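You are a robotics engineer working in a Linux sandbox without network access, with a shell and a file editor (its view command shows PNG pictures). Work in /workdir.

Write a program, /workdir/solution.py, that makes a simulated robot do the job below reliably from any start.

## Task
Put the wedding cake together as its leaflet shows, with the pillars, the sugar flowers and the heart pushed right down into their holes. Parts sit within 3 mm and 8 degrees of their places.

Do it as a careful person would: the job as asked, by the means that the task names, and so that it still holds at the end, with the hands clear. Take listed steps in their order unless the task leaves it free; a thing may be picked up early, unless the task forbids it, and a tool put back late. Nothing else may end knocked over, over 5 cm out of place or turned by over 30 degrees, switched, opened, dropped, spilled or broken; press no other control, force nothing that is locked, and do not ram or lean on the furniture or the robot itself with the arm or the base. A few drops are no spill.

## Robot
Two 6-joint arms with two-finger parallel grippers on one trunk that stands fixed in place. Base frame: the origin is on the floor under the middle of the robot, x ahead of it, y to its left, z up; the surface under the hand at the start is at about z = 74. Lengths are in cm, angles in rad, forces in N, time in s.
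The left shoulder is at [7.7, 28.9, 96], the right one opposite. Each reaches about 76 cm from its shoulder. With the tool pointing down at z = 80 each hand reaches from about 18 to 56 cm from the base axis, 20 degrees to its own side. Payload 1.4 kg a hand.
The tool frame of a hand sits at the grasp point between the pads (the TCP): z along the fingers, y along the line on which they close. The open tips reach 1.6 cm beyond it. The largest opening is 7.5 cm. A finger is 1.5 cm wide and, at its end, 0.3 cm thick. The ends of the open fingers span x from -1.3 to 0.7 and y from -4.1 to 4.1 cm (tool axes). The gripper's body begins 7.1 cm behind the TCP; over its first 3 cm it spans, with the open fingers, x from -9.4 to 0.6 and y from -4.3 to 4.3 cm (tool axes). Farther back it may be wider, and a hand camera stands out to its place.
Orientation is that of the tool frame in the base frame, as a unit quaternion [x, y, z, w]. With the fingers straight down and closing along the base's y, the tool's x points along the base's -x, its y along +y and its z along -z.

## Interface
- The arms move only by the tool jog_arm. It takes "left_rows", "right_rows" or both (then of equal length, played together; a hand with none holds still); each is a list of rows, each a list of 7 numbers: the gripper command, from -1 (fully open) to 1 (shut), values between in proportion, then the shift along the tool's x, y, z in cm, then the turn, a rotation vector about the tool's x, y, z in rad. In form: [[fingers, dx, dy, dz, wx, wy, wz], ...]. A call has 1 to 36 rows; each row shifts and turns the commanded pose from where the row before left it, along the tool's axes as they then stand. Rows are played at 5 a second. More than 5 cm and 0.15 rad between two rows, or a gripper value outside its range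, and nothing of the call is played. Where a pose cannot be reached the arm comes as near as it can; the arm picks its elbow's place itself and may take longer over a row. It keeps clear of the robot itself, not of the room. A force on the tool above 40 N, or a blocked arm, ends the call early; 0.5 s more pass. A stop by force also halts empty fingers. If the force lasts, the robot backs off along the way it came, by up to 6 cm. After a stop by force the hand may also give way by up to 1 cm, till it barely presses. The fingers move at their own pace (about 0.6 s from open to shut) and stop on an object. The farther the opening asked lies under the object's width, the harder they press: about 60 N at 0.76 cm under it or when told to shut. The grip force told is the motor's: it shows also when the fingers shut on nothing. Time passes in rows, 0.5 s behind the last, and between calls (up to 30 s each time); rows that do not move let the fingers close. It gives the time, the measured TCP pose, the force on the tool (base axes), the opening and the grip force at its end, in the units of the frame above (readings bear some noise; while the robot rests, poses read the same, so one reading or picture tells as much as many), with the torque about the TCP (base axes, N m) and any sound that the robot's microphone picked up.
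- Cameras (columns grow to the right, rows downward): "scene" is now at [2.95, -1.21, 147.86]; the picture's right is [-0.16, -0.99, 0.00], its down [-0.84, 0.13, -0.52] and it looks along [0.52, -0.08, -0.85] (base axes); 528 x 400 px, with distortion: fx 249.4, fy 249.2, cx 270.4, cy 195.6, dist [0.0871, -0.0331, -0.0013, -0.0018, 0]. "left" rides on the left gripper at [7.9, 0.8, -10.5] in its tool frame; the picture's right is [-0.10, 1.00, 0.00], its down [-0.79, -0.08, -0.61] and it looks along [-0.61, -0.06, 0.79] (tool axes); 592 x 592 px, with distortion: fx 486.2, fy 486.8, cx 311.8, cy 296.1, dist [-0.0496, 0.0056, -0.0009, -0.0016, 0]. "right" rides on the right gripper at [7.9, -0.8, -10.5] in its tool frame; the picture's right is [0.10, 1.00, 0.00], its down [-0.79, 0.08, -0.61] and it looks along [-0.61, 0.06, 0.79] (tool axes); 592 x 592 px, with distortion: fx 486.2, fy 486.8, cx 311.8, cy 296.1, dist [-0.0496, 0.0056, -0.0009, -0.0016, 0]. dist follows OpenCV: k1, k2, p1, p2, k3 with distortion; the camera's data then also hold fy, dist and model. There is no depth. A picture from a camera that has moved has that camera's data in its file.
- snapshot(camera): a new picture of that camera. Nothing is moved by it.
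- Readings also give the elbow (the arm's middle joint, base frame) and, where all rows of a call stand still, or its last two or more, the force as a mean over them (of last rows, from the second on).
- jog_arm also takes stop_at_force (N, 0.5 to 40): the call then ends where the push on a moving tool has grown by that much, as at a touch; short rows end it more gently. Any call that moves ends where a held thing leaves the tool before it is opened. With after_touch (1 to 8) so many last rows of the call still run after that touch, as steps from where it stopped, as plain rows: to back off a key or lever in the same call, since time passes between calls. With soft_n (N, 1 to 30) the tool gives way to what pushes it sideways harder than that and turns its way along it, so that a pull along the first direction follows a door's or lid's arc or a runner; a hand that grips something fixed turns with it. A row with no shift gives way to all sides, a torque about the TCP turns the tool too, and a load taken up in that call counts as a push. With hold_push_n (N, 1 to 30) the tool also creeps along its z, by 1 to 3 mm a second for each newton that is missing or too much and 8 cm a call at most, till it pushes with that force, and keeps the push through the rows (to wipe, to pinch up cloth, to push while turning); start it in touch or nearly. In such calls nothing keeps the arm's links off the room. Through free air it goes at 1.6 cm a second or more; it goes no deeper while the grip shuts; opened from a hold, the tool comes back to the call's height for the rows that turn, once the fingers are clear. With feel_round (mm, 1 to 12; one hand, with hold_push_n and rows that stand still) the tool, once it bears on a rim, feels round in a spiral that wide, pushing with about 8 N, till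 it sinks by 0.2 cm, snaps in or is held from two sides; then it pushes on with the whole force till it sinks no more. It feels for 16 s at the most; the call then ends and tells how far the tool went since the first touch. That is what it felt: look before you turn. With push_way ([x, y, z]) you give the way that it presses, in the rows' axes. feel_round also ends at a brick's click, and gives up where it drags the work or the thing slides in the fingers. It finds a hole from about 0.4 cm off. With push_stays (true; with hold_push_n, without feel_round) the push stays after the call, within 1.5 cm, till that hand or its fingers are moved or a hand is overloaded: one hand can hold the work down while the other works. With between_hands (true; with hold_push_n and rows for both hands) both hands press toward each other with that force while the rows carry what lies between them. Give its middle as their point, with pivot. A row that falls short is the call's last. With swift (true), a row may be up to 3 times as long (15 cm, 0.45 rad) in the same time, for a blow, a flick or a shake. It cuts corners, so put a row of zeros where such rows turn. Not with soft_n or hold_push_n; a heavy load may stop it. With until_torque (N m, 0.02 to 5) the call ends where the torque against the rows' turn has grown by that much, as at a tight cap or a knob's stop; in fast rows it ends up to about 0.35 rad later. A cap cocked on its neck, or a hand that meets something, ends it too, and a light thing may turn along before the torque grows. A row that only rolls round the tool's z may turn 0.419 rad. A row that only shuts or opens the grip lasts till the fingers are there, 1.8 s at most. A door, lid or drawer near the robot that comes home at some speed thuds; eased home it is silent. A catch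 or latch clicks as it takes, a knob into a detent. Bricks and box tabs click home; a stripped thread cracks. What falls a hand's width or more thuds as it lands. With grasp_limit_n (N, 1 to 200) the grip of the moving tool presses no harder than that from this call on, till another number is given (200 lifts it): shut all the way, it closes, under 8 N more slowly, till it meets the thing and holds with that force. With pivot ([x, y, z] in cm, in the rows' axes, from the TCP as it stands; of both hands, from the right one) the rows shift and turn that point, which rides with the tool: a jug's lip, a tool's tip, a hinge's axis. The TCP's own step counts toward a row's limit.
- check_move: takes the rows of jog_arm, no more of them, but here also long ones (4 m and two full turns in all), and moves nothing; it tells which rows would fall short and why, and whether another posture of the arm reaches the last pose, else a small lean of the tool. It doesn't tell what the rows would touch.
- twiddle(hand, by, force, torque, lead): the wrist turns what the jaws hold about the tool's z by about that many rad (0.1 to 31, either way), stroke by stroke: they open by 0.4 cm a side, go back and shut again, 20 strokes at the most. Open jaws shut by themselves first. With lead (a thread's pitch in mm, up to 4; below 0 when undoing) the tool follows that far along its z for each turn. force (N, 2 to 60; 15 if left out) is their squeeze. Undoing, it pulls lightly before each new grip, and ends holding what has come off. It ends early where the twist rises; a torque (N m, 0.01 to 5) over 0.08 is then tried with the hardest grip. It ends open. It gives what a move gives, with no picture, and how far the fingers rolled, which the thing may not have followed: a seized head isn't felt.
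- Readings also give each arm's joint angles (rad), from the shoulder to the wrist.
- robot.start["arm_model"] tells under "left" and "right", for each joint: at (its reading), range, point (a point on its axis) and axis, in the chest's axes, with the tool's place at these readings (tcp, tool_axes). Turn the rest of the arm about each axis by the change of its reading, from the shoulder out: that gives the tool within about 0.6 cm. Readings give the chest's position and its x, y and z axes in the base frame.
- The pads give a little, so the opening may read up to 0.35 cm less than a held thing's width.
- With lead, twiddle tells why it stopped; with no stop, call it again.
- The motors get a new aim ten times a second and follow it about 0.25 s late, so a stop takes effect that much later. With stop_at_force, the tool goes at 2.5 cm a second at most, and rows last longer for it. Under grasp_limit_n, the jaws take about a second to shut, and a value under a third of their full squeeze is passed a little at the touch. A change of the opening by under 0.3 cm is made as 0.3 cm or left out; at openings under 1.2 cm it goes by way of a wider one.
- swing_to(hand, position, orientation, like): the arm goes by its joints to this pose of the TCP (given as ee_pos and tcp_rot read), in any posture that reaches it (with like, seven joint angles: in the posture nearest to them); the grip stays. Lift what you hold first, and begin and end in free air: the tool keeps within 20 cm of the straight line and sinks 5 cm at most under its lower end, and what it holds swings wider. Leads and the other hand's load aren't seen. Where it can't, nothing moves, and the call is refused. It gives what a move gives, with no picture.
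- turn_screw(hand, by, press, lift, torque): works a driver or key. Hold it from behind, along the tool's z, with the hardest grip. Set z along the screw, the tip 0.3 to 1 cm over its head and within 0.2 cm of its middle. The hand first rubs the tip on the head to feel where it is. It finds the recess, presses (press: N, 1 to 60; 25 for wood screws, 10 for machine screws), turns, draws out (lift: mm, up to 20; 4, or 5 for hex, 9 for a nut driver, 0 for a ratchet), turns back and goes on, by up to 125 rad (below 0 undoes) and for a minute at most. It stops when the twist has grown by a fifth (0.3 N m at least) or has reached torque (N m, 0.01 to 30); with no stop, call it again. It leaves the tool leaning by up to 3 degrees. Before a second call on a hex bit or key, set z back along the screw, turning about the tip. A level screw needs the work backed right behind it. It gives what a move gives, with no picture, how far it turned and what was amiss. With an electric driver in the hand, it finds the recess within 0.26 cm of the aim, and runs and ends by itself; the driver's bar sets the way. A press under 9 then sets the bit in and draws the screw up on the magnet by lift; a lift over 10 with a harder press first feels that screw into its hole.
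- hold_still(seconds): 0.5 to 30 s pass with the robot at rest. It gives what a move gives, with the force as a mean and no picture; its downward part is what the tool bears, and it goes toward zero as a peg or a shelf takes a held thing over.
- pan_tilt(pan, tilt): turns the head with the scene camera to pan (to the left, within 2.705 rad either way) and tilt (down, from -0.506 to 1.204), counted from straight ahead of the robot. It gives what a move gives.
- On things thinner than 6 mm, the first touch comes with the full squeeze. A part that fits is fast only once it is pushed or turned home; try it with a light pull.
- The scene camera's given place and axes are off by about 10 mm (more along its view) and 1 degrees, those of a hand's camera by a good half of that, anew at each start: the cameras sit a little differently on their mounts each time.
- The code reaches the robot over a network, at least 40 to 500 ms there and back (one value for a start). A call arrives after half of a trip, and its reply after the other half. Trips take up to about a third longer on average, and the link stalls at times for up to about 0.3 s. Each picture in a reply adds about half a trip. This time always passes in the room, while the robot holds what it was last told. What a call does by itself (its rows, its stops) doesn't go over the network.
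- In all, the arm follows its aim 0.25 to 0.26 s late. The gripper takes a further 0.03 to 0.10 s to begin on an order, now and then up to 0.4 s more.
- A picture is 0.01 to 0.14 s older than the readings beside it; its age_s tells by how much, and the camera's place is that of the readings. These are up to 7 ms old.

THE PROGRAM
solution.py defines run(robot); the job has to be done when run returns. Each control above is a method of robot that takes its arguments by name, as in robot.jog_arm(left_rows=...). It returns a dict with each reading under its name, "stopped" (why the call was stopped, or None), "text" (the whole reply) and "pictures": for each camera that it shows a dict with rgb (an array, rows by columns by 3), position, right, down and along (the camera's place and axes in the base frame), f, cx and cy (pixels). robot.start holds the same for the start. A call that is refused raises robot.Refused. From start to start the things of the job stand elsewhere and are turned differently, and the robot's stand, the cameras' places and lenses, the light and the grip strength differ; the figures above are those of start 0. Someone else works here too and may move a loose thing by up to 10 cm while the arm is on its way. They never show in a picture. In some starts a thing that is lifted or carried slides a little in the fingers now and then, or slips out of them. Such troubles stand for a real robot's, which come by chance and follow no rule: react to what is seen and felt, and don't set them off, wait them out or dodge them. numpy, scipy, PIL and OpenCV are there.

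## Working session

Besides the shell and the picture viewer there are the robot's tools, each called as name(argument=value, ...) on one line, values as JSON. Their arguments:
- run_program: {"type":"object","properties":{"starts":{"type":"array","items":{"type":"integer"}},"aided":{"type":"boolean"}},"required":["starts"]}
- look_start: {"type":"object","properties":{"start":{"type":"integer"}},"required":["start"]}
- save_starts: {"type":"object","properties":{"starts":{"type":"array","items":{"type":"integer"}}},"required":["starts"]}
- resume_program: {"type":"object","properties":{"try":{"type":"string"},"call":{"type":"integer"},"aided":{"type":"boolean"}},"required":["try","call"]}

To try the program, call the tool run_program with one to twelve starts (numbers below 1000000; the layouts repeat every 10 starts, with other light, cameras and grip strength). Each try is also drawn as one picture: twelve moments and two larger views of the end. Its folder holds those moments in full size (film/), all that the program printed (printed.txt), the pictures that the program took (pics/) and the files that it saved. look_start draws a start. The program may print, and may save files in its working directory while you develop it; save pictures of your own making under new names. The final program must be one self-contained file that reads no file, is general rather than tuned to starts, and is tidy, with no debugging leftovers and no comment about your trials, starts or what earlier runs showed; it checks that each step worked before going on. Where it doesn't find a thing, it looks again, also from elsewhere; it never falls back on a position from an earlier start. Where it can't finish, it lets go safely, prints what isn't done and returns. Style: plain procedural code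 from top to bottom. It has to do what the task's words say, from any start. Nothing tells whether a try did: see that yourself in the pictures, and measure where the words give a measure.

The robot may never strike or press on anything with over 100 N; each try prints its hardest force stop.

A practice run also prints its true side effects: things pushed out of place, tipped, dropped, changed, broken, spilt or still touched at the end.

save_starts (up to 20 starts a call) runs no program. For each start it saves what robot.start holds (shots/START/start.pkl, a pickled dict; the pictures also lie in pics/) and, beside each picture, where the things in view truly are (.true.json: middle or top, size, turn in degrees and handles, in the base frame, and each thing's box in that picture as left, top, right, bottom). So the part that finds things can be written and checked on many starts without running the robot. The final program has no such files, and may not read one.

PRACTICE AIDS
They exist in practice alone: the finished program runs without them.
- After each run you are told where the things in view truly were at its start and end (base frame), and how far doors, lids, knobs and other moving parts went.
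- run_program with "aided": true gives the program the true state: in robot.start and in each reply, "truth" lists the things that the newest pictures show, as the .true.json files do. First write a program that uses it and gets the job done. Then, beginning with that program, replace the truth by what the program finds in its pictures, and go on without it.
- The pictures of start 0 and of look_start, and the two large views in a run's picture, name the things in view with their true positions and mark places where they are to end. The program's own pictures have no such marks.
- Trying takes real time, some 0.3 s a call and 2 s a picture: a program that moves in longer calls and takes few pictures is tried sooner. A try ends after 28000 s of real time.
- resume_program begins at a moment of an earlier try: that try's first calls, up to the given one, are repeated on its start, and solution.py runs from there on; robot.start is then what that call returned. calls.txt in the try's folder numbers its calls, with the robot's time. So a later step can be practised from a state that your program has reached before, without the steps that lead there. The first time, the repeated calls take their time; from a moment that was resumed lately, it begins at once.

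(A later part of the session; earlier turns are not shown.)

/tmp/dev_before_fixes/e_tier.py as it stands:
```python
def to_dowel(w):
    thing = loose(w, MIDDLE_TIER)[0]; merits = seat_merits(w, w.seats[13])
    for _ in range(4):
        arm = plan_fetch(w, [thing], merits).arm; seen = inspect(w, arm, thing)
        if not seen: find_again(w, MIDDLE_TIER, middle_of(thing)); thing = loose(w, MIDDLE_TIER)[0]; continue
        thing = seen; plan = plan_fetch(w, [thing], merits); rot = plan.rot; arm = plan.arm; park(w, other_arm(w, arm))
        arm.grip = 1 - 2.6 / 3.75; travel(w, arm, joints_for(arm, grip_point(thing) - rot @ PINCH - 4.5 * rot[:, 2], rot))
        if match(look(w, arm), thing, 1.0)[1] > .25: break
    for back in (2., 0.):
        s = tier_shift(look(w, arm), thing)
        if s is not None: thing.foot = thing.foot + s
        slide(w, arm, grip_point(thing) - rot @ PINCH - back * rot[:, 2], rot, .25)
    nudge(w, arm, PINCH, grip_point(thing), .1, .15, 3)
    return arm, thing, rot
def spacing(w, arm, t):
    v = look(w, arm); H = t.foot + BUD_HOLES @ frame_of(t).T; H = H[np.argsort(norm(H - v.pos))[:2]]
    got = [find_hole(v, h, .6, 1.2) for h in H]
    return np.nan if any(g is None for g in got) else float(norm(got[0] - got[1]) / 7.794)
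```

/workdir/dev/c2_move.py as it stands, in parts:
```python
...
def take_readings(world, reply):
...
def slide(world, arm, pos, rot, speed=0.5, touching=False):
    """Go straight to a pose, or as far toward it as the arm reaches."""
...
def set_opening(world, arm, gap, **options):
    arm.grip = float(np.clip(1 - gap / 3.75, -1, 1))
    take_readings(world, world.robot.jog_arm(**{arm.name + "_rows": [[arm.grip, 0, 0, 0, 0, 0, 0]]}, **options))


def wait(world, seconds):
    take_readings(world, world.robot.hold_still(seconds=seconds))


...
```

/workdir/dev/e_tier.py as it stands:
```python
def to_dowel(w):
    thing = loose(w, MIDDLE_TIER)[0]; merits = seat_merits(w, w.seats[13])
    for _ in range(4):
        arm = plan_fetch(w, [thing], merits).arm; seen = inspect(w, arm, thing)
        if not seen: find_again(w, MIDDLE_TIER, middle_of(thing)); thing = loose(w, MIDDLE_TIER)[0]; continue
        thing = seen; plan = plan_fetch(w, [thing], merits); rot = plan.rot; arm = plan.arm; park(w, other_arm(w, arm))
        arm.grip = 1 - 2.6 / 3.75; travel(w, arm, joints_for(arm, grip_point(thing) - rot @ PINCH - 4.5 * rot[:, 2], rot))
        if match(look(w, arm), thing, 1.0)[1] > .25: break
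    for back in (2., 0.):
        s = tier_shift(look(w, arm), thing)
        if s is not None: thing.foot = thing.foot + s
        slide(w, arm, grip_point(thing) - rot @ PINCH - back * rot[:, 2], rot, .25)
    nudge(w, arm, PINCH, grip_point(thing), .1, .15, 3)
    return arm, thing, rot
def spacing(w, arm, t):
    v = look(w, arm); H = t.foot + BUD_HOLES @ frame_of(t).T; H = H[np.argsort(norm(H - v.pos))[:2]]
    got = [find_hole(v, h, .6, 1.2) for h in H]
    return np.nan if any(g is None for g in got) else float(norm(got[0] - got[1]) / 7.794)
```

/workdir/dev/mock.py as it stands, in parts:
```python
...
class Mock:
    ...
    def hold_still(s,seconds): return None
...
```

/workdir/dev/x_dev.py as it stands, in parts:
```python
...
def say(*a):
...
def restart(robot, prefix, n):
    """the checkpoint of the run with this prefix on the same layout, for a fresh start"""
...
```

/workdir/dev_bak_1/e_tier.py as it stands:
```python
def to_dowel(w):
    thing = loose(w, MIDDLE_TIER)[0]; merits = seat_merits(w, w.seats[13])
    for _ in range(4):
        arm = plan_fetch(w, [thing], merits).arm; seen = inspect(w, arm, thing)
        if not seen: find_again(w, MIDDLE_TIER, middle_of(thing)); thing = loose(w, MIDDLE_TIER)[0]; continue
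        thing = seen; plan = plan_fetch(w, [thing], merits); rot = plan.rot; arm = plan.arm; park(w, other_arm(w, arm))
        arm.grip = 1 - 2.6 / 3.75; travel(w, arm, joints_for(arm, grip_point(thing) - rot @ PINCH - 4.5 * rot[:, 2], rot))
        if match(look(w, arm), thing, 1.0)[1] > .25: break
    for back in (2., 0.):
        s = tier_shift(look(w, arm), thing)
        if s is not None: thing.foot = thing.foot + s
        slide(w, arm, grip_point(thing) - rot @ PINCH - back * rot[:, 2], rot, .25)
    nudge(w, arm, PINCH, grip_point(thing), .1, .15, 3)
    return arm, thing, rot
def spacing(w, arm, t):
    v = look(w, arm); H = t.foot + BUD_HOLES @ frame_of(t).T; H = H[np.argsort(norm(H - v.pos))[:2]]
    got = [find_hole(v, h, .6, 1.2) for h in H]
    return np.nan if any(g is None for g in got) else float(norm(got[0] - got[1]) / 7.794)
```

run_program(starts=[51,52,53,54,55], aided=true)

```text
start 51: the program ran to its end; ended at 185 s after 114 calls; force stops 0; side effects: none; picture: runs/060_start51/film.png
truly, at the start (base frame, cm): bottom cake tier middle [45.5, 5.0, 78.1], turned -90.0 degrees; middle cake tier middle [47.9, 28.4, 78.7], turned -82.0 degrees; top cake tier middle [41.3, 53.0, 76.6], turned 126.0 degrees; cake pillar middle [39.5, 41.5, 80.7], turned -90.0 degrees; pillar collar middle [26.9, 19.5, 74.8], turned -71.0 degrees; cake pillar middle [45.5, 41.5, 80.7], turned -90.0 degrees; pillar collar middle [28.1, 29.5, 74.8], turned -43.0 degrees; cake pillar middle [51.5, 41.5, 80.7], turned -90.0 degrees; pillar collar middle [50.3, 52.8, 74.8], turned 134.0 degrees; sugar rose middle [28.6, 6.7, 76.2], turned -82.0 degrees; sugar rose middle [32.1, -9.5, 75.0], turned 161.0 degrees; sugar rose middle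 [31.2, -41.6, 76.2], turned 49.0 degrees; sugar rose middle [51.6, -28.2, 76.0], turned -44.0 degrees; sugar rose middle [34.6, -37.6, 76.2], turned 50.0 degrees; sugar rose middle [49.6, -25.5, 76.1], turned 111.0 degrees; sugar rosebud middle [27.8, -14.9, 76.1], turned 177.0 degrees
truly, at the end (base frame, cm): bottom cake tier middle [45.5, 5.0, 78.1], turned -90.0 degrees; middle cake tier middle [47.7, 28.2, 78.7], turned -82.0 degrees; top cake tier middle [41.3, 53.0, 76.6], turned 126.0 degrees; cake pillar middle [39.5, 41.5, 80.7], turned -90.0 degrees; pillar collar middle [26.9, 19.5, 74.8], turned -71.0 degrees; cake pillar middle [45.5, 41.5, 80.7], turned -90.0 degrees; pillar collar middle [28.1, 29.5, 74.8], turned -43.0 degrees; cake pillar middle [51.5, 41.5, 80.7], turned -90.0 degrees; pillar collar middle [50.3, 52.8, 74.8], turned 134.0 degrees; sugar rose middle [28.6, 6.7, 76.2], turned -82.0 degrees; sugar rose middle [32.1, -9.5, 75.0], turned 161.0 degrees; sugar rose middle [31.2, -41.6, 76.2], turned 49.0 degrees; sugar rose middle [51.6, -28.2, 76.0], turned -44.0 degrees; sugar rose middle [34.6, -37.6, 76.2], turned 50.0 degrees; sugar rose middle [49.6, -25.5, 76.1], turned 111.0 degrees; sugar rosebud middle [27.8, -14.9, 76.1], turned 177.0 degrees

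start 52: the program ran to its end; ended at 102 s after 63 calls; force stops 0; side effects: cake mid broken; picture: runs/060_start52/film.png
truly, at the start (base frame, cm): bottom cake tier middle [45.5, -5.0, 78.1], turned -90.0 degrees; middle cake tier middle [54.3, 17.5, 78.7], turned -75.0 degrees; top cake tier middle [39.0, 44.4, 76.6], turned -39.0 degrees; cake pillar middle [44.7, 33.6, 80.7], turned -94.0 degrees; pillar collar middle [28.5, 3.5, 74.8], turned -63.0 degrees; cake pillar middle [50.7, 33.1, 80.7], turned -94.0 degrees; pillar collar middle [27.7, -13.3, 74.8], turned -153.0 degrees; cake pillar middle [56.7, 32.7, 80.7], turned -94.0 degrees; pillar collar middle [37.6, 23.7, 74.8], turned -106.0 degrees; sugar rose middle [28.5, -42.4, 76.2], turned -42.0 degrees; sugar rose middle [51.3, -49.3, 76.2], turned 26.0 degrees; sugar rose middle [29.4, -50.6, 76.1], turned -25.0 degrees; sugar rose middle [26.7, -19.2, 76.2], turned -113.0 degrees; sugar rose middle [43.6, -55.1, 75.3], turned -152.0 degrees; sugar rose middle [43.8, -49.7, 76.2], turned 21.0 degrees; sugar rosebud middle [27.0, -37.7, 76.0], turned 91.0 degrees
truly, at the end (base frame, cm): bottom cake tier middle [45.5, -5.0, 78.1], turned -90.0 degrees; middle cake tier middle [54.3, 17.3, 78.7], turned -78.0 degrees; top cake tier middle [39.0, 44.4, 76.6], turned -39.0 degrees; cake pillar middle [44.7, 33.6, 80.7], turned -94.0 degrees; pillar collar middle [28.5, 3.5, 74.8], turned -63.0 degrees; cake pillar middle [50.7, 33.1, 80.7], turned -94.0 degrees; pillar collar middle [27.7, -13.3, 74.8], turned -153.0 degrees; cake pillar middle [56.7, 32.7, 80.7], turned -94.0 degrees; pillar collar middle [37.6, 23.7, 74.8], turned -106.0 degrees; sugar rose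 middle [28.5, -42.4, 76.2], turned -42.0 degrees; sugar rose middle [51.3, -49.3, 76.2], turned 26.0 degrees; sugar rose middle [29.4, -50.6, 76.1], turned -25.0 degrees; sugar rose middle [26.7, -19.2, 76.2], turned -113.0 degrees; sugar rose middle [43.6, -55.1, 75.3], turned -152.0 degrees; sugar rose middle [43.8, -49.7, 76.2], turned 21.0 degrees; sugar rosebud middle [27.0, -37.7, 76.0], turned 91.0 degrees

start 53: the program ran to its end; ended at 57 s after 29 calls; force stops 0; side effects: cake mid broken; picture: runs/060_start53/film.png
truly, at the start (base frame, cm): bottom cake tier middle [45.5, -5.0, 78.1], turned -90.0 degrees; middle cake tier middle [50.0, 17.9, 78.7], turned -71.0 degrees; top cake tier middle [31.9, 24.1, 76.6], turned -147.0 degrees; cake pillar middle [37.3, 36.9, 80.7], turned -97.0 degrees; pillar collar middle [62.3, 21.3, 74.8], turned -114.0 degrees; cake pillar middle [43.2, 36.2, 80.7], turned -97.0 degrees; pillar collar middle [32.2, 10.3, 74.8], turned 9.0 degrees; cake pillar middle [49.2, 35.6, 80.7], turned -97.0 degrees; pillar collar middle [29.9, 35.9, 74.8], turned 8.0 degrees; sugar rose middle [49.6, -43.0, 76.2], turned 149.0 degrees; sugar rose middle [50.2, -24.1, 76.2], turned -104.0 degrees; sugar rose middle [28.6, -50.0, 75.0], turned -96.0 degrees; sugar rose middle [27.5, 4.6, 76.2], turned -7.0 degrees; sugar rose middle [32.9, -42.2, 76.1], turned 58.0 degrees; sugar rose middle [43.8, -28.0, 77.0], turned -90.0 degrees; sugar rosebud middle [28.7, -4.0, 76.1], turned -23.0 degrees
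truly, at the end (base frame, cm): bottom cake tier middle [45.5, -5.0, 78.1], turned -90.0 degrees; middle cake tier middle [50.0, 18.0, 78.7], turned -73.0 degrees; top cake tier middle [31.9, 24.1, 76.6], turned -147.0 degrees; cake pillar middle [37.3, 36.9, 80.7], turned -97.0 degrees; pillar collar middle [62.3, 21.3, 74.8], turned -114.0 degrees; cake pillar middle [43.2, 36.2, 80.7], turned -97.0 degrees; pillar collar middle [32.2, 10.3, 74.8], turned 9.0 degrees; cake pillar middle [49.2, 35.6, 80.7], turned -97.0 degrees; pillar collar middle [29.9, 35.9, 74.8], turned 8.0 degrees; sugar rose middle [49.6, -43.0, 76.2], turned 149.0 degrees; sugar rose middle [50.2, -24.1, 76.2], turned -104.0 degrees; sugar rose middle [28.6, -50.0, 75.0], turned -96.0 degrees; sugar rose middle [27.5, 4.6, 76.2], turned -7.0 degrees; sugar rose middle [32.9, -42.2, 76.1], turned 58.0 degrees; sugar rose middle [43.8, -28.0, 77.0], turned -90.0 degrees; sugar rosebud middle [28.7, -4.0, 76.1], turned -23.0 degrees

start 54: the program ran to its end; ended at 109 s after 63 calls; force stops 0; side effects: none; picture: runs/060_start54/film.png
truly, at the start (base frame, cm): bottom cake tier middle [57.5, 0.8, 78.1], turned -92.0 degrees; middle cake tier middle [58.5, 23.3, 78.7], turned 86.0 degrees; top cake tier middle [39.7, 8.3, 76.6], turned 87.0 degrees; cake pillar middle [53.8, 39.8, 80.7], turned -81.0 degrees; pillar collar middle [43.5, 27.7, 74.8], turned 80.0 degrees; cake pillar middle [59.7, 40.8, 80.7], turned -81.0 degrees; pillar collar middle [43.4, 17.0, 74.8], turned -31.0 degrees; pillar collar middle [40.6, 46.2, 74.8], turned -97.0 degrees; sugar rose middle [38.5, -9.4, 76.2], turned -4.0 degrees; sugar rose middle [41.3, -44.7, 76.1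], turned 131.0 degrees; sugar rose middle [59.5, -37.9, 76.2], turned 172.0 degrees; sugar rose middle [61.9, -32.2, 76.3], turned 133.0 degrees; sugar rose middle [49.7, -47.4, 76.2], turned 116.0 degrees; sugar rose middle [36.4, -24.4, 75.3], turned 99.0 degrees; sugar rosebud middle [37.7, -30.8, 76.0], turned 24.0 degrees; sugar rosebud middle [37.0, -15.1, 76.0], turned 82.0 degrees
truly, at the end (base frame, cm): bottom cake tier middle [57.5, 0.8, 78.1], turned -92.0 degrees; middle cake tier middle [58.4, 23.3, 78.7], turned 89.0 degrees; top cake tier middle [39.7, 8.3, 76.6], turned 87.0 degrees; cake pillar middle [53.8, 39.8, 80.7], turned -81.0 degrees; pillar collar middle [43.5, 27.7, 74.8], turned 80.0 degrees; cake pillar middle [59.7, 40.8, 80.7], turned -81.0 degrees; pillar collar middle [43.4, 17.0, 74.8], turned -31.0 degrees; cake pillar middle [65.6, 41.7, 80.7], turned -81.0 degrees; pillar collar middle [40.6, 46.2, 74.8], turned -97.0 degrees; sugar rose middle [38.5, -9.4, 76.2], turned -4.0 degrees; sugar rose middle [41.3, -44.7, 76.1], turned 131.0 degrees; sugar rose middle [59.5, -37.9, 76.2], turned 172.0 degrees; sugar rose middle [61.9, -32.2, 76.3], turned 133.0 degrees; sugar rose middle [49.7, -47.4, 76.2], turned 116.0 degrees; sugar rose middle [36.4, -24.4, 75.3], turned 99.0 degrees; sugar rosebud middle [37.7, -30.8, 76.0], turned 24.0 degrees

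start 55: the program ran to its end; ended at 56 s after 29 calls; force stops 0; side effects: cake mid broken; picture: runs/060_start55/film.png
truly, at the start (base frame, cm): bottom cake tier middle [40.5, -5.0, 78.1], turned -90.0 degrees; middle cake tier middle [58.8, 17.4, 78.7], turned -6.0 degrees; top cake tier middle [30.5, 12.9, 76.6], turned 71.0 degrees; cake pillar middle [27.2, 23.9, 80.7], turned -90.0 degrees; pillar collar middle [22.7, 8.2, 74.8], turned -106.0 degrees; cake pillar middle [33.2, 23.9, 80.7], turned -90.0 degrees; pillar collar middle [30.2, 44.8, 74.8], turned 12.0 degrees; cake pillar middle [39.2, 23.8, 80.7], turned -90.0 degrees; pillar collar middle [46.1, 39.4, 74.8], turned -31.0 degrees; sugar rose middle [23.5, -22.2, 76.2], turned 71.0 degrees; sugar rose middle [21.0, -45.2, 76.2], turned 115.0 degrees; sugar rose middle [25.1, -36.7, 77.0], turned 132.0 degrees; sugar rose middle [39.1, -57.3, 75.3], turned 33.0 degrees; sugar rose middle [34.0, -35.1, 77.0], turned 150.0 degrees; sugar rose middle [44.7, -37.7, 76.2], turned -124.0 degrees; sugar rosebud middle [31.9, -13.7, 75.4], turned 132.0 degrees
truly, at the end (base frame, cm): bottom cake tier middle [40.5, -5.0, 78.1], turned -90.0 degrees; middle cake tier middle [58.7, 17.5, 78.7], turned -6.0 degrees; top cake tier middle [30.5, 12.9, 76.6], turned 71.0 degrees; cake pillar middle [27.2, 23.9, 80.7], turned -90.0 degrees; pillar collar middle [22.7, 8.2, 74.8], turned -106.0 degrees; cake pillar middle [33.2, 23.9, 80.7], turned -90.0 degrees; pillar collar middle [30.2, 44.8, 74.8], turned 12.0 degrees; cake pillar middle [39.2, 23.8, 80.7], turned -90.0 degrees; pillar collar middle [46.1, 39.4, 74.8], turned -31.0 degrees; sugar rose middle [23.5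, -22.2, 76.2], turned 71.0 degrees; sugar rose middle [21.0, -45.2, 76.2], turned 115.0 degrees; sugar rose middle [25.1, -36.7, 77.0], turned 132.0 degrees; sugar rose middle [39.1, -57.3, 75.3], turned 33.0 degrees; sugar rose middle [34.0, -35.1, 77.0], turned 150.0 degrees; sugar rose middle [44.7, -37.7, 76.2], turned -124.0 degrees; sugar rosebud middle [31.9, -13.7, 75.4], turned 132.0 degrees
```

```bash
cd /workdir; for d in runs/060_*; do echo == $d; grep -a "^L" $d/log.txt | cut -c1-110; done
```

```text
== runs/060_start51
L 10 0.78 4.5 1.04/5.0 3.6s 0.98/7.0 0.96/5.7 0.96/5.7 0.96/5.7 0.96/5.9
L 7.90 0.86 4.5 1.16/5.3 3.0s 0.98/15.1 0.97/3.7 0.98/4.8 0.98/5.3 0.98/5.0
L 7.90 0.78 3.0 1.18/4.4 2.0s 0.96/3.0 0.97/5.3 0.97/5.7 0.97/5.5 0.97/5.6
L 10 0.86 3.0 1.12/16.7 1.9s 1.00/5.6 0.96/8.1 0.94/7.3 0.94/7.1 0.94/7.5
L 7.90 0.78 4.5 1.00/4.8 3.9s 0.98/5.0 0.98/4.2 0.98/4.6 0.98/3.8 0.98/4.6
L 7.90 0.86 3.0 1.08/17.7 2.0s 0.98/5.2 0.98/5.3 0.98/4.8 0.98/4.0 0.98/4.8
L 10 0.78 4.5 1.02/6.3 3.5s 0.96/7.5 0.95/6.6 0.95/7.3 0.95/7.3 0.95/6.8
L 7.90 0.86 4.5 1.00/4.9 3.9s 0.98/4.3 0.98/4.5 0.98/4.0 0.98/3.5 0.98/4.3
L 7.90 0.78 3.0 1.09/18.1 2.0s 0.98/4.9 0.98/4.9 0.98/4.0 0.98/4.7 0.98/5.0
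L 10 0.86 3.0 1.06/17.0 2.1s 0.98/9.0 0.95/7.1 0.95/6.8 0.94/6.8 0.94/6.5
L 7.90 0.78 4.5 1.02/3.7 3.7s 1.01/3.5 1.00/4.8 0.98/4.3 0.98/4.1 0.98/4.7
L 7.90 0.86 3.0 1.07/16.9 2.0s 0.98/4.6 0.98/4.3 0.98/4.5 0.98/4.7 0.98/4.1
== runs/060_start52
L 7.90 0.78 4.5 1.17/5.9 3.0s 1.02/19.3 0.94/6.2 0.94/6.9 0.94/6.7 0.94/6.5 dent 0
L 7.90 0.86 3.0 1.15/5.7 2.0s 1.00/19.3 0.96/5.7 0.97/5.6 0.97/6.0 0.97/5.6 dent -0
L 10 0.78 4.5 1.00/38.7 3.7s 0.96/7.1 0.96/6.4 0.96/6.9 0.96/6.5 0.96/7.2 dent -0
L 7.90 0.86 4.5 1.15/5.8 3.0s 1.00/18.8 0.79/56.1 0.55/56.2 0.89/0.4 0.89/0.0 dent nan
== runs/060_start53
L 10 0.86 3.0 1.13/13.0 1.9s 1.01/6.9 0.92/26.9 1.20/0.1 0.83/2.3 0.83/2.5 dent 14
== runs/060_start54
L 7.90 0.78 3.0 1.15/5.4 2.1s 0.94/7.1 0.94/8.0 0.94/7.3 0.94/7.7 0.94/8.0
L 10 0.86 3.0 1.01/7.0 3.0s 0.97/6.3 0.97/5.6 0.97/5.9 0.97/5.9 0.97/6.3
L 7.90 0.78 4.5 1.15/4.2 3.1s 0.97/8.0 0.97/7.4 0.94/7.2 0.94/7.2 0.94/7.4
L 7.90 0.86 3.0 1.15/4.6 2.1s 0.94/7.6 0.94/8.0 0.94/8.6 0.94/8.0 0.94/7.9
L 10 0.78 4.5 1.12/11.1 3.1s 1.04/6.9 0.94/26.3 0.83/20.7 0.79/19.2 1.19/0.0 dent 9
== runs/060_start55
L 7.90 0.86 3.0 1.09/8.4 2.1s 1.03/4.7 0.69/52.1 0.93/0.1 0.93/0.1 0.93/0.0 dent 21
```

```bash
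cd /workdir; python3 - <<'E'
import glob,re,collections,numpy as np
R=collections.defaultdict(list)
for d in sorted(glob.glob('runs/05[1345678]_*')+glob.glob('runs/059_*')):
    dent=0
    for l in open(d+'/log.txt',errors='ignore'):
        if l.startswith('L '): L=float(l.split()[1])
        elif l.startswith('  pinch '): L=8.01
        else: continue
        p=[(float(a),float(b)) for a,b in re.findall(r'(\d\.\d\d)/(\d+\.\d)',l)]
        if not p or p[0][0]<.3: continue
        if dent<3: R[L].append(p)
        m=re.search(r'dent (-?\d+)',l)
        if m: dent=max(dent,int(m.group(1)))
        if min(g for g,f in p)<.86: dent=9
for L in sorted(R):
    P=R[L]; wide=[p for p in P if p[0][0]>1.055 and p[0][0]-p[0][1]/79>.92]; rest=[p for p in P if p not in wide]
    bad=[p for p in rest if min(g for g,f in p)<.9]; ok=[p for p in rest if p not in bad and len(p)>2]
    F=np.array([np.mean([f for g,f in p[-2:]]) for p in ok])
    print(L,'n',len(P),'wide',len(wide),'(bad %d of %d followed)'%(sum(min(g for g,f in p)<.9 for p in wide),sum(len(p)>2 for p in wide)),'rest',len(rest),'bad',[p[:2] for p in bad],'F>5: %d, 4.5-5: %d, 4-4.5: %d, <4: %d'%((F>5).sum(),((F>4.5)&(F<=5)).sum(),((F>4)&(F<=4.5)).sum(),(F<=4).sum()))
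E
```

```text
1.0 n 24 wide 21 (bad 0 of 21 followed) rest 3 bad [] F>5: 0, 4.5-5: 0, 4-4.5: 0, <4: 3
2.0 n 24 wide 16 (bad 1 of 16 followed) rest 8 bad [] F>5: 1, 4.5-5: 0, 4-4.5: 0, <4: 7
3.0 n 22 wide 13 (bad 0 of 13 followed) rest 9 bad [[(0.87, 24.0), (0.81, 19.4)]] F>5: 1, 4.5-5: 3, 4-4.5: 0, <4: 4
4.0 n 14 wide 11 (bad 2 of 9 followed) rest 3 bad [[(0.94, 39.7), (0.77, 28.6)]] F>5: 0, 4.5-5: 1, 4-4.5: 0, <4: 1
5.0 n 16 wide 10 (bad 6 of 10 followed) rest 6 bad [] F>5: 0, 4.5-5: 0, 4-4.5: 0, <4: 0
7.0 n 32 wide 15 (bad 0 of 0 followed) rest 17 bad [[(0.83, 26.0)]] F>5: 6, 4.5-5: 2, 4-4.5: 3, <4: 4
7.9 n 88 wide 13 (bad 0 of 3 followed) rest 75 bad [[(0.85, 26.6)], [(0.93, 42.9), (0.73, 32.1)]] F>5: 29, 4.5-5: 9, 4-4.5: 11, <4: 11
8.0 n 38 wide 18 (bad 8 of 18 followed) rest 20 bad [[(0.81, 29.7)]] F>5: 15, 4.5-5: 0, 4-4.5: 2, <4: 2
8.01 n 31 wide 11 (bad 1 of 5 followed) rest 20 bad [[(0.81, 29.8)], [(0.79, 34.7)]] F>5: 13, 4.5-5: 0, 4-4.5: 3, <4: 2
10.0 n 11 wide 4 (bad 2 of 4 followed) rest 7 bad [] F>5: 7, 4.5-5: 0, 4-4.5: 0, <4: 0
12.0 n 5 wide 3 (bad 1 of 3 followed) rest 2 bad [] F>5: 2, 4.5-5: 0, 4-4.5: 0, <4: 0
14.0 n 1 wide 1 (bad 1 of 1 followed) rest 0 bad [] F>5: 0, 4.5-5: 0, 4-4.5: 0, <4: 0
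```

```bash
cd /workdir; cut -c1-200 runs/048_start54/log.txt | tail -n +5; cut -c1-200 runs/048_start59/log.txt | tail -n +12;  for d in runs/050_*; do grep -a -A3 -E "^T " $d/log.txt | tail -n +21 | cut -c1-130; done
```

```text
200 7.5 7.49 -> 1.1 0.9:1.12/0 end 4.6
200 2.6 2.59 -> 1.1 1.4:1.12/0 end 5.1
200 2.2 2.2 -> 0.9 1.4:1.01/0 end 5.1
200 1.5 1.48 -> 0.9 1.4:0.97/0 end 5.1
200 0.9 0.97 -> 0.8 1.4:0.76/0 end 5.0
200 2.6 2.56 -> 2.45 0.9:2.56/0 end 4.6
200 2.6 2.56 -> 0 1.4:0.00/40 end 5.1
7.5 7.5 7.49 -> 1.1 1.4:5.72/0 2.7:3.92/0 3.9:2.12/0 5.1:1.51/0 end 5.1
7.5 2.6 2.59 -> 1.1 0.9:1.58/0 2.1:1.30/0 3.3:1.58/1 4.5:1.30/0 end 4.5
7.5 2.2 2.2 -> 0.9 1.3:0.76/0 end 5.0
7.5 1.5 1.48 -> 0.9 0.9:1.04/0 end 4.6
7.5 0.9 1.04 -> 0.8 1.4:0.86/0 end 5.0
7.5 2.6 2.66 -> 2.45 1.4:2.34/0 end 5.0
7.5 2.6 2.66 -> 0 0.9:1.66/0 2.1:0.00/20 end 4.5
7.5 7.5 7.5 -> 1.1 1.3:5.73/0 2.5:4.22/0 3.7:2.42/0 4.8:1.22/0 end 4.8
7.5 2.6 2.62 -> 1.1 1.4:1.02/0 end 4.9
7.5 2.2 2.22 -> 0.9 1.3:0.83/0 end 4.8
7.5 1.5 1.54 -> 0.9 1.4:0.93/0 end 4.8
7.5 0.9 0.93 -> 0.8 0.9:0.93/0 end 4.3
7.5 2.6 2.62 -> 2.45 0.9:2.62/0 end 4.3
7.5 2.6 2.62 -> 0 1.4:0.91/0 2.6:0.00/26 end 4.9
T 1.60 0.84 200 first 0.80 1.06/20.9 last 4.40 0.85/0.1 0.85/0.1
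  gap [1.04 1.01 .98 .96 .90 .88 .86 .86 .84 .78 .74 .69 .66 .62 .60 .57]
  s    11  13  14  16  18  18  19  19  21 nan nan nan nan nan nan nan
  dent nan
T 1.60 0.69 200 first 1.70 0.69/2.3 last 5.40 0.68/2.0 0.68/1.5
  gap [.67 .67 .67 .67 .67 .67 .67 .67 .67 .67 .67 .67 .67 .67 .67 .67]
  s   nan nan nan nan nan nan nan nan nan nan nan nan nan nan nan nan
  dent nan
T 1.60 0.84 200 first 1.30 1.01/15.4 last 7.90 0.86/28.1 0.97/3.8
  gap [.98 .94 .91 .81 1.24 .97 .87 .82 1.24 .95 .85 .79 1.23 .90 .80 .93]
  s    15  17  21  26  14  17  23  24  14  19  24  26  16  21  25  17
  dent 6.95
T 1.60 0.62 200 first 1.10 0.94/24.8 last 7.60 0.79/19.3 0.79/18.3
  gap [.88 .82 .79 .79 .78 .78 .78 .78 .78 .78 .78 .78 .79 .78 .78 .78]
  s    22  25  26  26  26  27  27  27  27  27  27  27  27  27  27  27
  dent 7.39
T 1.60 0.82 200 first 0.90 0.77/1.3 last 5.80 0.77/0.3 0.77/0.2
  gap [.76 .76 .76 .76 .76 .76 .76 .76 .76 .76 .76 .76 .76 .76 .76 .76]
  s   nan nan nan nan nan nan nan nan nan nan nan nan nan nan nan nan
  dent nan
--
T 1.60 0.67 200 first 1.20 1.14/0.0 last 6.10 0.70/1.2 0.70/1.4
  gap [.69 .70 .70 .70 .70 .70 .70 .70 .70 .70 .70 .70 .70 .70 .70 .70]
  s   nan nan nan nan nan nan nan nan nan nan nan nan nan nan nan nan
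  dent nan
```

```bash
cd /workdir; cat > dev/e46.py <<'E'
def run(robot):
    robot.pan_tilt(pan=2.6, tilt=-.5); robot.snapshot(camera='scene'); sg = 1; rnd = np.random.default_rng(1)
    def order(c, L, shift=0, n=1):
        return robot.jog_arm(left_rows=[[1 - c / 3.75, shift / n, 0, 0, 0, 0, 0]] * n, grasp_limit_n=L)
    for a, L in [(3.0, 8), (3.1, 8), (3.2, 8), (3.0, 7), (3.0, 5), (3.0, 12), (2.2, 8)]:
        S = []
        for k in range(7):
            order(a, 200); r = robot.hold_still(seconds=.5); t0, g0 = r['time_s'], r['left_finger_gap']; sg = -sg
            r = order(0, L, .1 * sg); T = [(r['time_s'] - t0, r['left_finger_gap'], r['left_grip_force'])]; dt = .5 + .09 * k
            while T[-1][1] > .1 and len(T) < 5:
                r = robot.hold_still(seconds=dt); dt = .5; T.append((r['time_s'] - t0, r['left_finger_gap'], r['left_grip_force']))
            say('A', a, L, g0, *['%.1fs:%.2f/%.0f' % t for t in T])
E
./mk dev/e46.py
```

```text
(no output)
```

run_program(starts=[51,54], aided=true)

```text
start 51: the program ran to its end; ended at 228 s after 192 calls; force stops 0; side effects: none; picture: runs/061_start51/film.png
truly, at the start (base frame, cm): bottom cake tier middle [45.5, 5.0, 78.1], turned -90.0 degrees; middle cake tier middle [47.9, 28.4, 78.7], turned -82.0 degrees; top cake tier middle [41.3, 53.0, 76.6], turned 126.0 degrees; cake pillar middle [39.5, 41.5, 80.7], turned -90.0 degrees; pillar collar middle [26.9, 19.5, 74.8], turned -71.0 degrees; cake pillar middle [45.5, 41.5, 80.7], turned -90.0 degrees; pillar collar middle [28.1, 29.5, 74.8], turned -43.0 degrees; cake pillar middle [51.5, 41.5, 80.7], turned -90.0 degrees; pillar collar middle [50.3, 52.8, 74.8], turned 134.0 degrees; sugar rose middle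 [28.6, 6.7, 76.2], turned -82.0 degrees; sugar rose middle [32.1, -9.5, 75.0], turned 161.0 degrees; sugar rose middle [31.2, -41.6, 76.2], turned 49.0 degrees; sugar rose middle [51.6, -28.2, 76.0], turned -44.0 degrees; sugar rose middle [34.6, -37.6, 76.2], turned 50.0 degrees; sugar rose middle [49.6, -25.5, 76.1], turned 111.0 degrees; sugar rosebud middle [27.8, -14.9, 76.1], turned 177.0 degrees
truly, at the end (base frame, cm): bottom cake tier middle [45.5, 5.0, 78.1], turned -90.0 degrees; middle cake tier middle [47.9, 28.4, 78.7], turned -82.0 degrees; pillar collar middle [26.9, 19.5, 74.8], turned -71.0 degrees; pillar collar middle [28.1, 29.5, 74.8], turned -43.0 degrees; cake pillar middle [51.5, 41.5, 80.7], turned -90.0 degrees; sugar rose middle [28.6, 6.7, 76.2], turned -82.0 degrees; sugar rose middle [32.1, -9.5, 75.0], turned 161.0 degrees; sugar rose middle [31.2, -41.6, 76.2], turned 49.0 degrees; sugar rose middle [51.6, -28.2, 76.0], turned -44.0 degrees; sugar rose middle [34.6, -37.6, 76.2], turned 50.0 degrees; sugar rosebud middle [27.8, -4.6, 76.0], turned 6.0 degrees; sugar rosebud middle [25.3, -29.0, 76.0], turned -11.0 degrees; large sugar rose middle [51.4, -35.8, 76.6], turned -118.0 degrees; heart topper middle [44.5, -25.1, 78.4], turned -90.0 degrees; flower holder middle [39.0, -22.5, 75.6], turned -90.0 degrees; pillar holder middle [45.5, 41.5, 75.7], turned -90.0 degrees

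start 54: the program ran to its end; ended at 241 s after 192 calls; force stops 0; side effects: none; picture: runs/061_start54/film.png
truly, at the start (base frame, cm): bottom cake tier middle [57.5, 0.8, 78.1], turned -92.0 degrees; middle cake tier middle [58.5, 23.3, 78.7], turned 86.0 degrees; top cake tier middle [39.7, 8.3, 76.6], turned 87.0 degrees; cake pillar middle [53.8, 39.8, 80.7], turned -81.0 degrees; pillar collar middle [43.5, 27.7, 74.8], turned 80.0 degrees; cake pillar middle [59.7, 40.8, 80.7], turned -81.0 degrees; pillar collar middle [43.4, 17.0, 74.8], turned -31.0 degrees; pillar collar middle [40.6, 46.2, 74.8], turned -97.0 degrees; sugar rose middle [38.5, -9.4, 76.2], turned -4.0 degrees; sugar rose middle [41.3, -44.7, 76.1], turned 131.0 degrees; sugar rose middle [59.5, -37.9, 76.2], turned 172.0 degrees; sugar rose middle [61.9, -32.2, 76.3], turned 133.0 degrees; sugar rose middle [49.7, -47.4, 76.2], turned 116.0 degrees; sugar rose middle [36.4, -24.4, 75.3], turned 99.0 degrees; sugar rosebud middle [37.7, -30.8, 76.0], turned 24.0 degrees; sugar rosebud middle [37.0, -15.1, 76.0], turned 82.0 degrees
truly, at the end (base frame, cm): bottom cake tier middle [57.5, 0.8, 78.1], turned -92.0 degrees; middle cake tier middle [58.5, 23.3, 78.7], turned 86.0 degrees; top cake tier middle [39.7, 8.3, 76.6], turned 87.0 degrees; cake pillar middle [53.8, 39.8, 80.7], turned -81.0 degrees; pillar collar middle [43.5, 27.7, 74.8], turned 80.0 degrees; pillar collar middle [43.4, 17.0, 74.8], turned -31.0 degrees; pillar collar middle [40.6, 46.2, 74.8], turned -97.0 degrees; sugar rose middle [41.3, -44.7, 76.1], turned 131.0 degrees; sugar rose middle [59.5, -37.9, 76.2], turned 172.0 degrees; sugar rose middle [61.9, -32.2, 76.3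], turned 133.0 degrees; sugar rose middle [49.7, -47.4, 76.2], turned 116.0 degrees; sugar rose middle [36.4, -24.4, 75.3], turned 99.0 degrees; sugar rosebud middle [37.7, -30.8, 76.0], turned 24.0 degrees; sugar rosebud middle [37.8, -26.4, 75.1], turned 94.0 degrees; large sugar rose middle [37.6, -41.2, 75.8], turned 2.0 degrees; flower holder middle [49.0, -27.5, 75.6], turned -90.0 degrees
```

```bash
cd /workdir; for d in runs/061_*; do echo == $d; grep -a "^A" $d/log.txt | cut -c3-110; done
```

```text
== runs/061_start51
3.00 8 3.04 0.8s:2.03/0 1.9s:0.00/5
3.00 8 3.00 1.4s:1.40/0 2.6s:0.00/10
3.00 8 3.00 1.3s:1.20/0 2.6s:0.00/0
3.00 8 3.00 0.9s:2.04/0 2.3s:0.00/0
3.00 8 3.00 1.5s:1.10/0 3.0s:0.00/10
3.00 8 3.00 0.8s:2.03/0 2.3s:0.00/0
3.00 8 3.00 1.3s:1.40/0 2.9s:0.00/10
3.10 8 3.10 0.8s:2.10/0 1.9s:0.00/0
3.10 8 3.10 1.4s:1.20/0 2.6s:0.00/0
3.10 8 3.10 1.4s:1.50/0 2.7s:0.00/0
3.10 8 3.10 1.4s:1.50/0 2.8s:0.00/0
3.10 8 3.10 1.3s:1.50/0 2.9s:0.00/0
3.10 8 3.10 1.4s:1.50/0 2.9s:0.00/0
3.10 8 3.10 1.3s:1.50/0 2.9s:0.00/0
3.20 8 3.20 0.8s:2.20/0 2.0s:0.00/24
3.20 8 3.20 1.5s:1.60/0 2.7s:0.00/30
3.20 8 3.20 0.8s:2.30/0 2.1s:0.00/10
3.20 8 3.20 0.9s:2.20/0 2.3s:0.00/31
3.20 8 3.20 1.4s:1.60/0 2.9s:0.00/31
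3.20 8 3.20 1.4s:1.60/0 2.9s:0.00/30
3.20 8 3.20 1.3s:1.60/0 2.9s:0.00/31
3.00 7 3.00 1.3s:1.40/0 2.4s:0.00/10
3.00 7 3.00 1.4s:1.40/0 2.6s:0.00/10
3.00 7 3.00 1.3s:1.40/0 2.6s:0.00/10
3.00 7 3.00 0.8s:2.00/0 2.2s:0.00/10
3.00 7 3.00 1.3s:1.20/0 2.8s:0.00/0
3.00 7 3.00 1.4s:1.20/0 2.9s:0.00/0
3.00 7 3.00 1.4s:1.40/0 3.0s:0.00/10
3.00 5 3.00 1.4s:1.20/0 2.5s:0.00/0
3.00 5 3.00 1.3s:1.24/0 2.6s:0.08/0
3.00 5 2.98 1.4s:1.38/0 2.7s:0.00/14
3.00 5 3.00 1.4s:1.40/0 2.8s:0.00/10
3.00 5 3.00 1.3s:1.40/0 2.9s:0.00/10
3.00 5 3.00 0.8s:2.00/0 2.3s:0.00/11
3.00 5 3.00 0.8s:2.00/0 2.4s:0.00/10
3.00 12 3.00 1.3s:1.50/0 2.4s:0.00/0
3.00 12 3.00 1.4s:1.22/0 2.6s:0.08/0
3.00 12 2.98 1.4s:1.48/0 2.8s:0.00/0
3.00 12 3.00 0.8s:2.10/0 2.2s:0.00/0
3.00 12 3.00 0.9s:2.10/0 2.4s:0.00/0
3.00 12 3.00 1.5s:1.20/0 3.0s:0.00/0
3.00 12 3.00 1.3s:1.50/0 2.9s:0.00/0
2.20 8 2.20 1.3s:0.00/0
2.20 8 2.20 1.3s:0.01/0
2.20 8 2.21 1.4s:0.00/23
2.20 8 2.20 0.8s:1.32/0 2.4s:0.00/27
2.20 8 2.20 1.4s:0.00/0
2.20 8 2.20 1.4s:0.00/32
2.20 8 2.20 1.3s:0.00/0
== runs/061_start54
3.00 8 2.95 1.4s:1.37/0 2.6s:0.00/19
3.00 8 2.99 1.4s:1.51/0 2.8s:0.00/0
3.00 8 2.99 0.9s:2.02/0 2.3s:0.00/10
3.00 8 2.99 1.4s:1.40/0 2.9s:0.00/10
3.00 8 2.99 1.0s:2.02/0 2.6s:0.00/10
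3.00 8 2.99 0.9s:2.09/0 2.5s:0.00/0
3.00 8 2.99 1.5s:1.40/0 3.2s:0.00/10
3.10 8 3.10 1.4s:1.51/0 2.7s:0.00/0
3.10 8 3.10 1.4s:1.51/0 2.8s:0.00/0
3.10 8 3.10 0.9s:2.09/0 2.3s:0.00/0
3.10 8 3.10 0.9s:2.09/0 2.4s:0.00/0
3.10 8 3.10 1.4s:1.51/0 3.0s:0.00/0
3.10 8 3.10 0.9s:2.09/0 2.5s:0.00/0
3.10 8 3.10 1.4s:1.51/0 3.1s:0.04/0
3.20 8 3.20 0.9s:2.23/0 2.1s:0.00/26
3.20 8 3.20 1.4s:1.91/0 2.7s:0.00/30
3.20 8 3.20 1.4s:1.58/0 2.9s:0.00/30
3.20 8 3.20 0.9s:2.30/0 2.4s:0.00/10
3.20 8 3.20 1.4s:1.91/0 3.0s:0.00/30
3.20 8 3.20 1.5s:1.58/0 3.0s:0.00/29
3.20 8 3.20 0.9s:2.30/0 2.6s:0.00/9
3.00 7 2.99 1.4s:1.26/0 2.6s:0.00/0
3.00 7 3.02 1.5s:1.22/0 2.8s:0.04/0
3.00 7 3.06 1.4s:1.44/0 2.9s:0.00/0
3.00 7 2.99 0.9s:2.02/0 2.4s:0.00/10
3.00 7 2.99 0.9s:2.02/0 2.5s:0.00/10
3.00 7 2.99 1.4s:1.40/0 3.0s:0.00/10
3.00 7 2.99 1.0s:2.02/0 2.7s:0.00/10
3.00 5 2.99 1.4s:1.26/0 2.6s:0.00/0
3.00 5 2.99 1.4s:1.40/0 2.8s:0.00/0
3.00 5 3.02 1.4s:1.51/0 2.9s:0.04/0
3.00 5 3.06 1.4s:1.30/0 2.9s:0.00/40
3.00 5 2.99 0.9s:2.09/0 2.5s:0.00/0
3.00 5 2.99 1.4s:1.40/0 3.0s:0.00/10
3.00 5 2.99 1.4s:1.19/0 3.2s:0.00/0
3.00 12 3.02 1.1s:2.12/0 2.3s:0.04/0
3.00 12 3.06 0.9s:2.16/0 2.2s:0.00/39
3.00 12 2.99 0.9s:2.09/0 2.3s:0.00/0
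3.00 12 2.99 0.9s:2.09/0 2.4s:0.00/0
3.00 12 2.99 1.4s:1.51/0 3.0s:0.00/0
3.00 12 2.99 0.9s:2.09/0 2.6s:0.00/0
3.00 12 2.99 0.9s:2.09/0 2.6s:0.00/0
2.20 8 2.20 1.4s:0.00/0
2.20 8 2.20 0.9s:1.19/0 2.2s:0.00/0
2.20 8 2.20 1.4s:0.00/0
2.20 8 2.20 1.5s:0.00/0
2.20 8 2.20 1.4s:0.00/0
2.20 8 2.20 1.4s:0.00/0
2.20 8 2.20 1.4s:0.00/0
```

```bash
cd /workdir; cat > dev/e47.py <<'E'
def run(robot):
    w = restart(robot, '047', 13); arm, thing, rot = to_dowel(w); sg = [1]
    gf = lambda: '%.2f/%.1f' % (arm.gap, arm.squeeze)
    def rows(cs, L):
        R = []
        for c in cs: sg[0] *= -1; R.append([1 - c / 3.75, .05 * sg[0], 0, 0, 0, 0, 0])
        take_readings(w, w.robot.jog_arm(**{arm.name + '_rows': R}, grasp_limit_n=L)); return gf() + '@%.1f' % (w.reply['time_s'] - t0)
    s0 = spacing(w, arm, thing); dent = 0
    V = [('V1', 1.6, [([.9] * 4 + [0], 8)]), ('V2', 1.5, [([.9], 200), ([0], 8)]), ('V3', 1.28, [([.9] * 2 + [0], 8)]), ('V4', 1.6, [([.9] * 3 + [0], 6)]), ('V5', 1.5, [([.9], 200), ([0], 4)])]
    k = int(abs(w.cake[0] * 100)) % 5
    for name, a, calls in (V[k:] + V[:k]) * 3:
        set_opening(w, arm, 2.2, grasp_limit_n=200); wait(w, 1.5); set_opening(w, arm, a); wait(w, .5); r = [gf(), '|']; t0 = w.reply['time_s']; G = []
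        for cs, L in calls: r.append(rows(cs, L)); G.append(arm.gap)
        for t in (.5, .5, .5, 2): wait(w, t); r.append(gf()); G.append(arm.gap)
        if min(G) < .93:
            set_opening(w, arm, 2.6); wait(w, 2); dent = 1 - spacing(w, arm, thing) / s0; r.append('dent %.0f' % (100 * dent))
        say('L', name, *r)
        if not dent < .04 or min(G) < .3: break
    arm.grip = 1 - 2.8 / 3.75; slide(w, arm, arm.pos - 5 * rot[:, 2], rot, .3)
E
./mk dev/e_tier.py dev/e47.py
```

```text
(no output)
```

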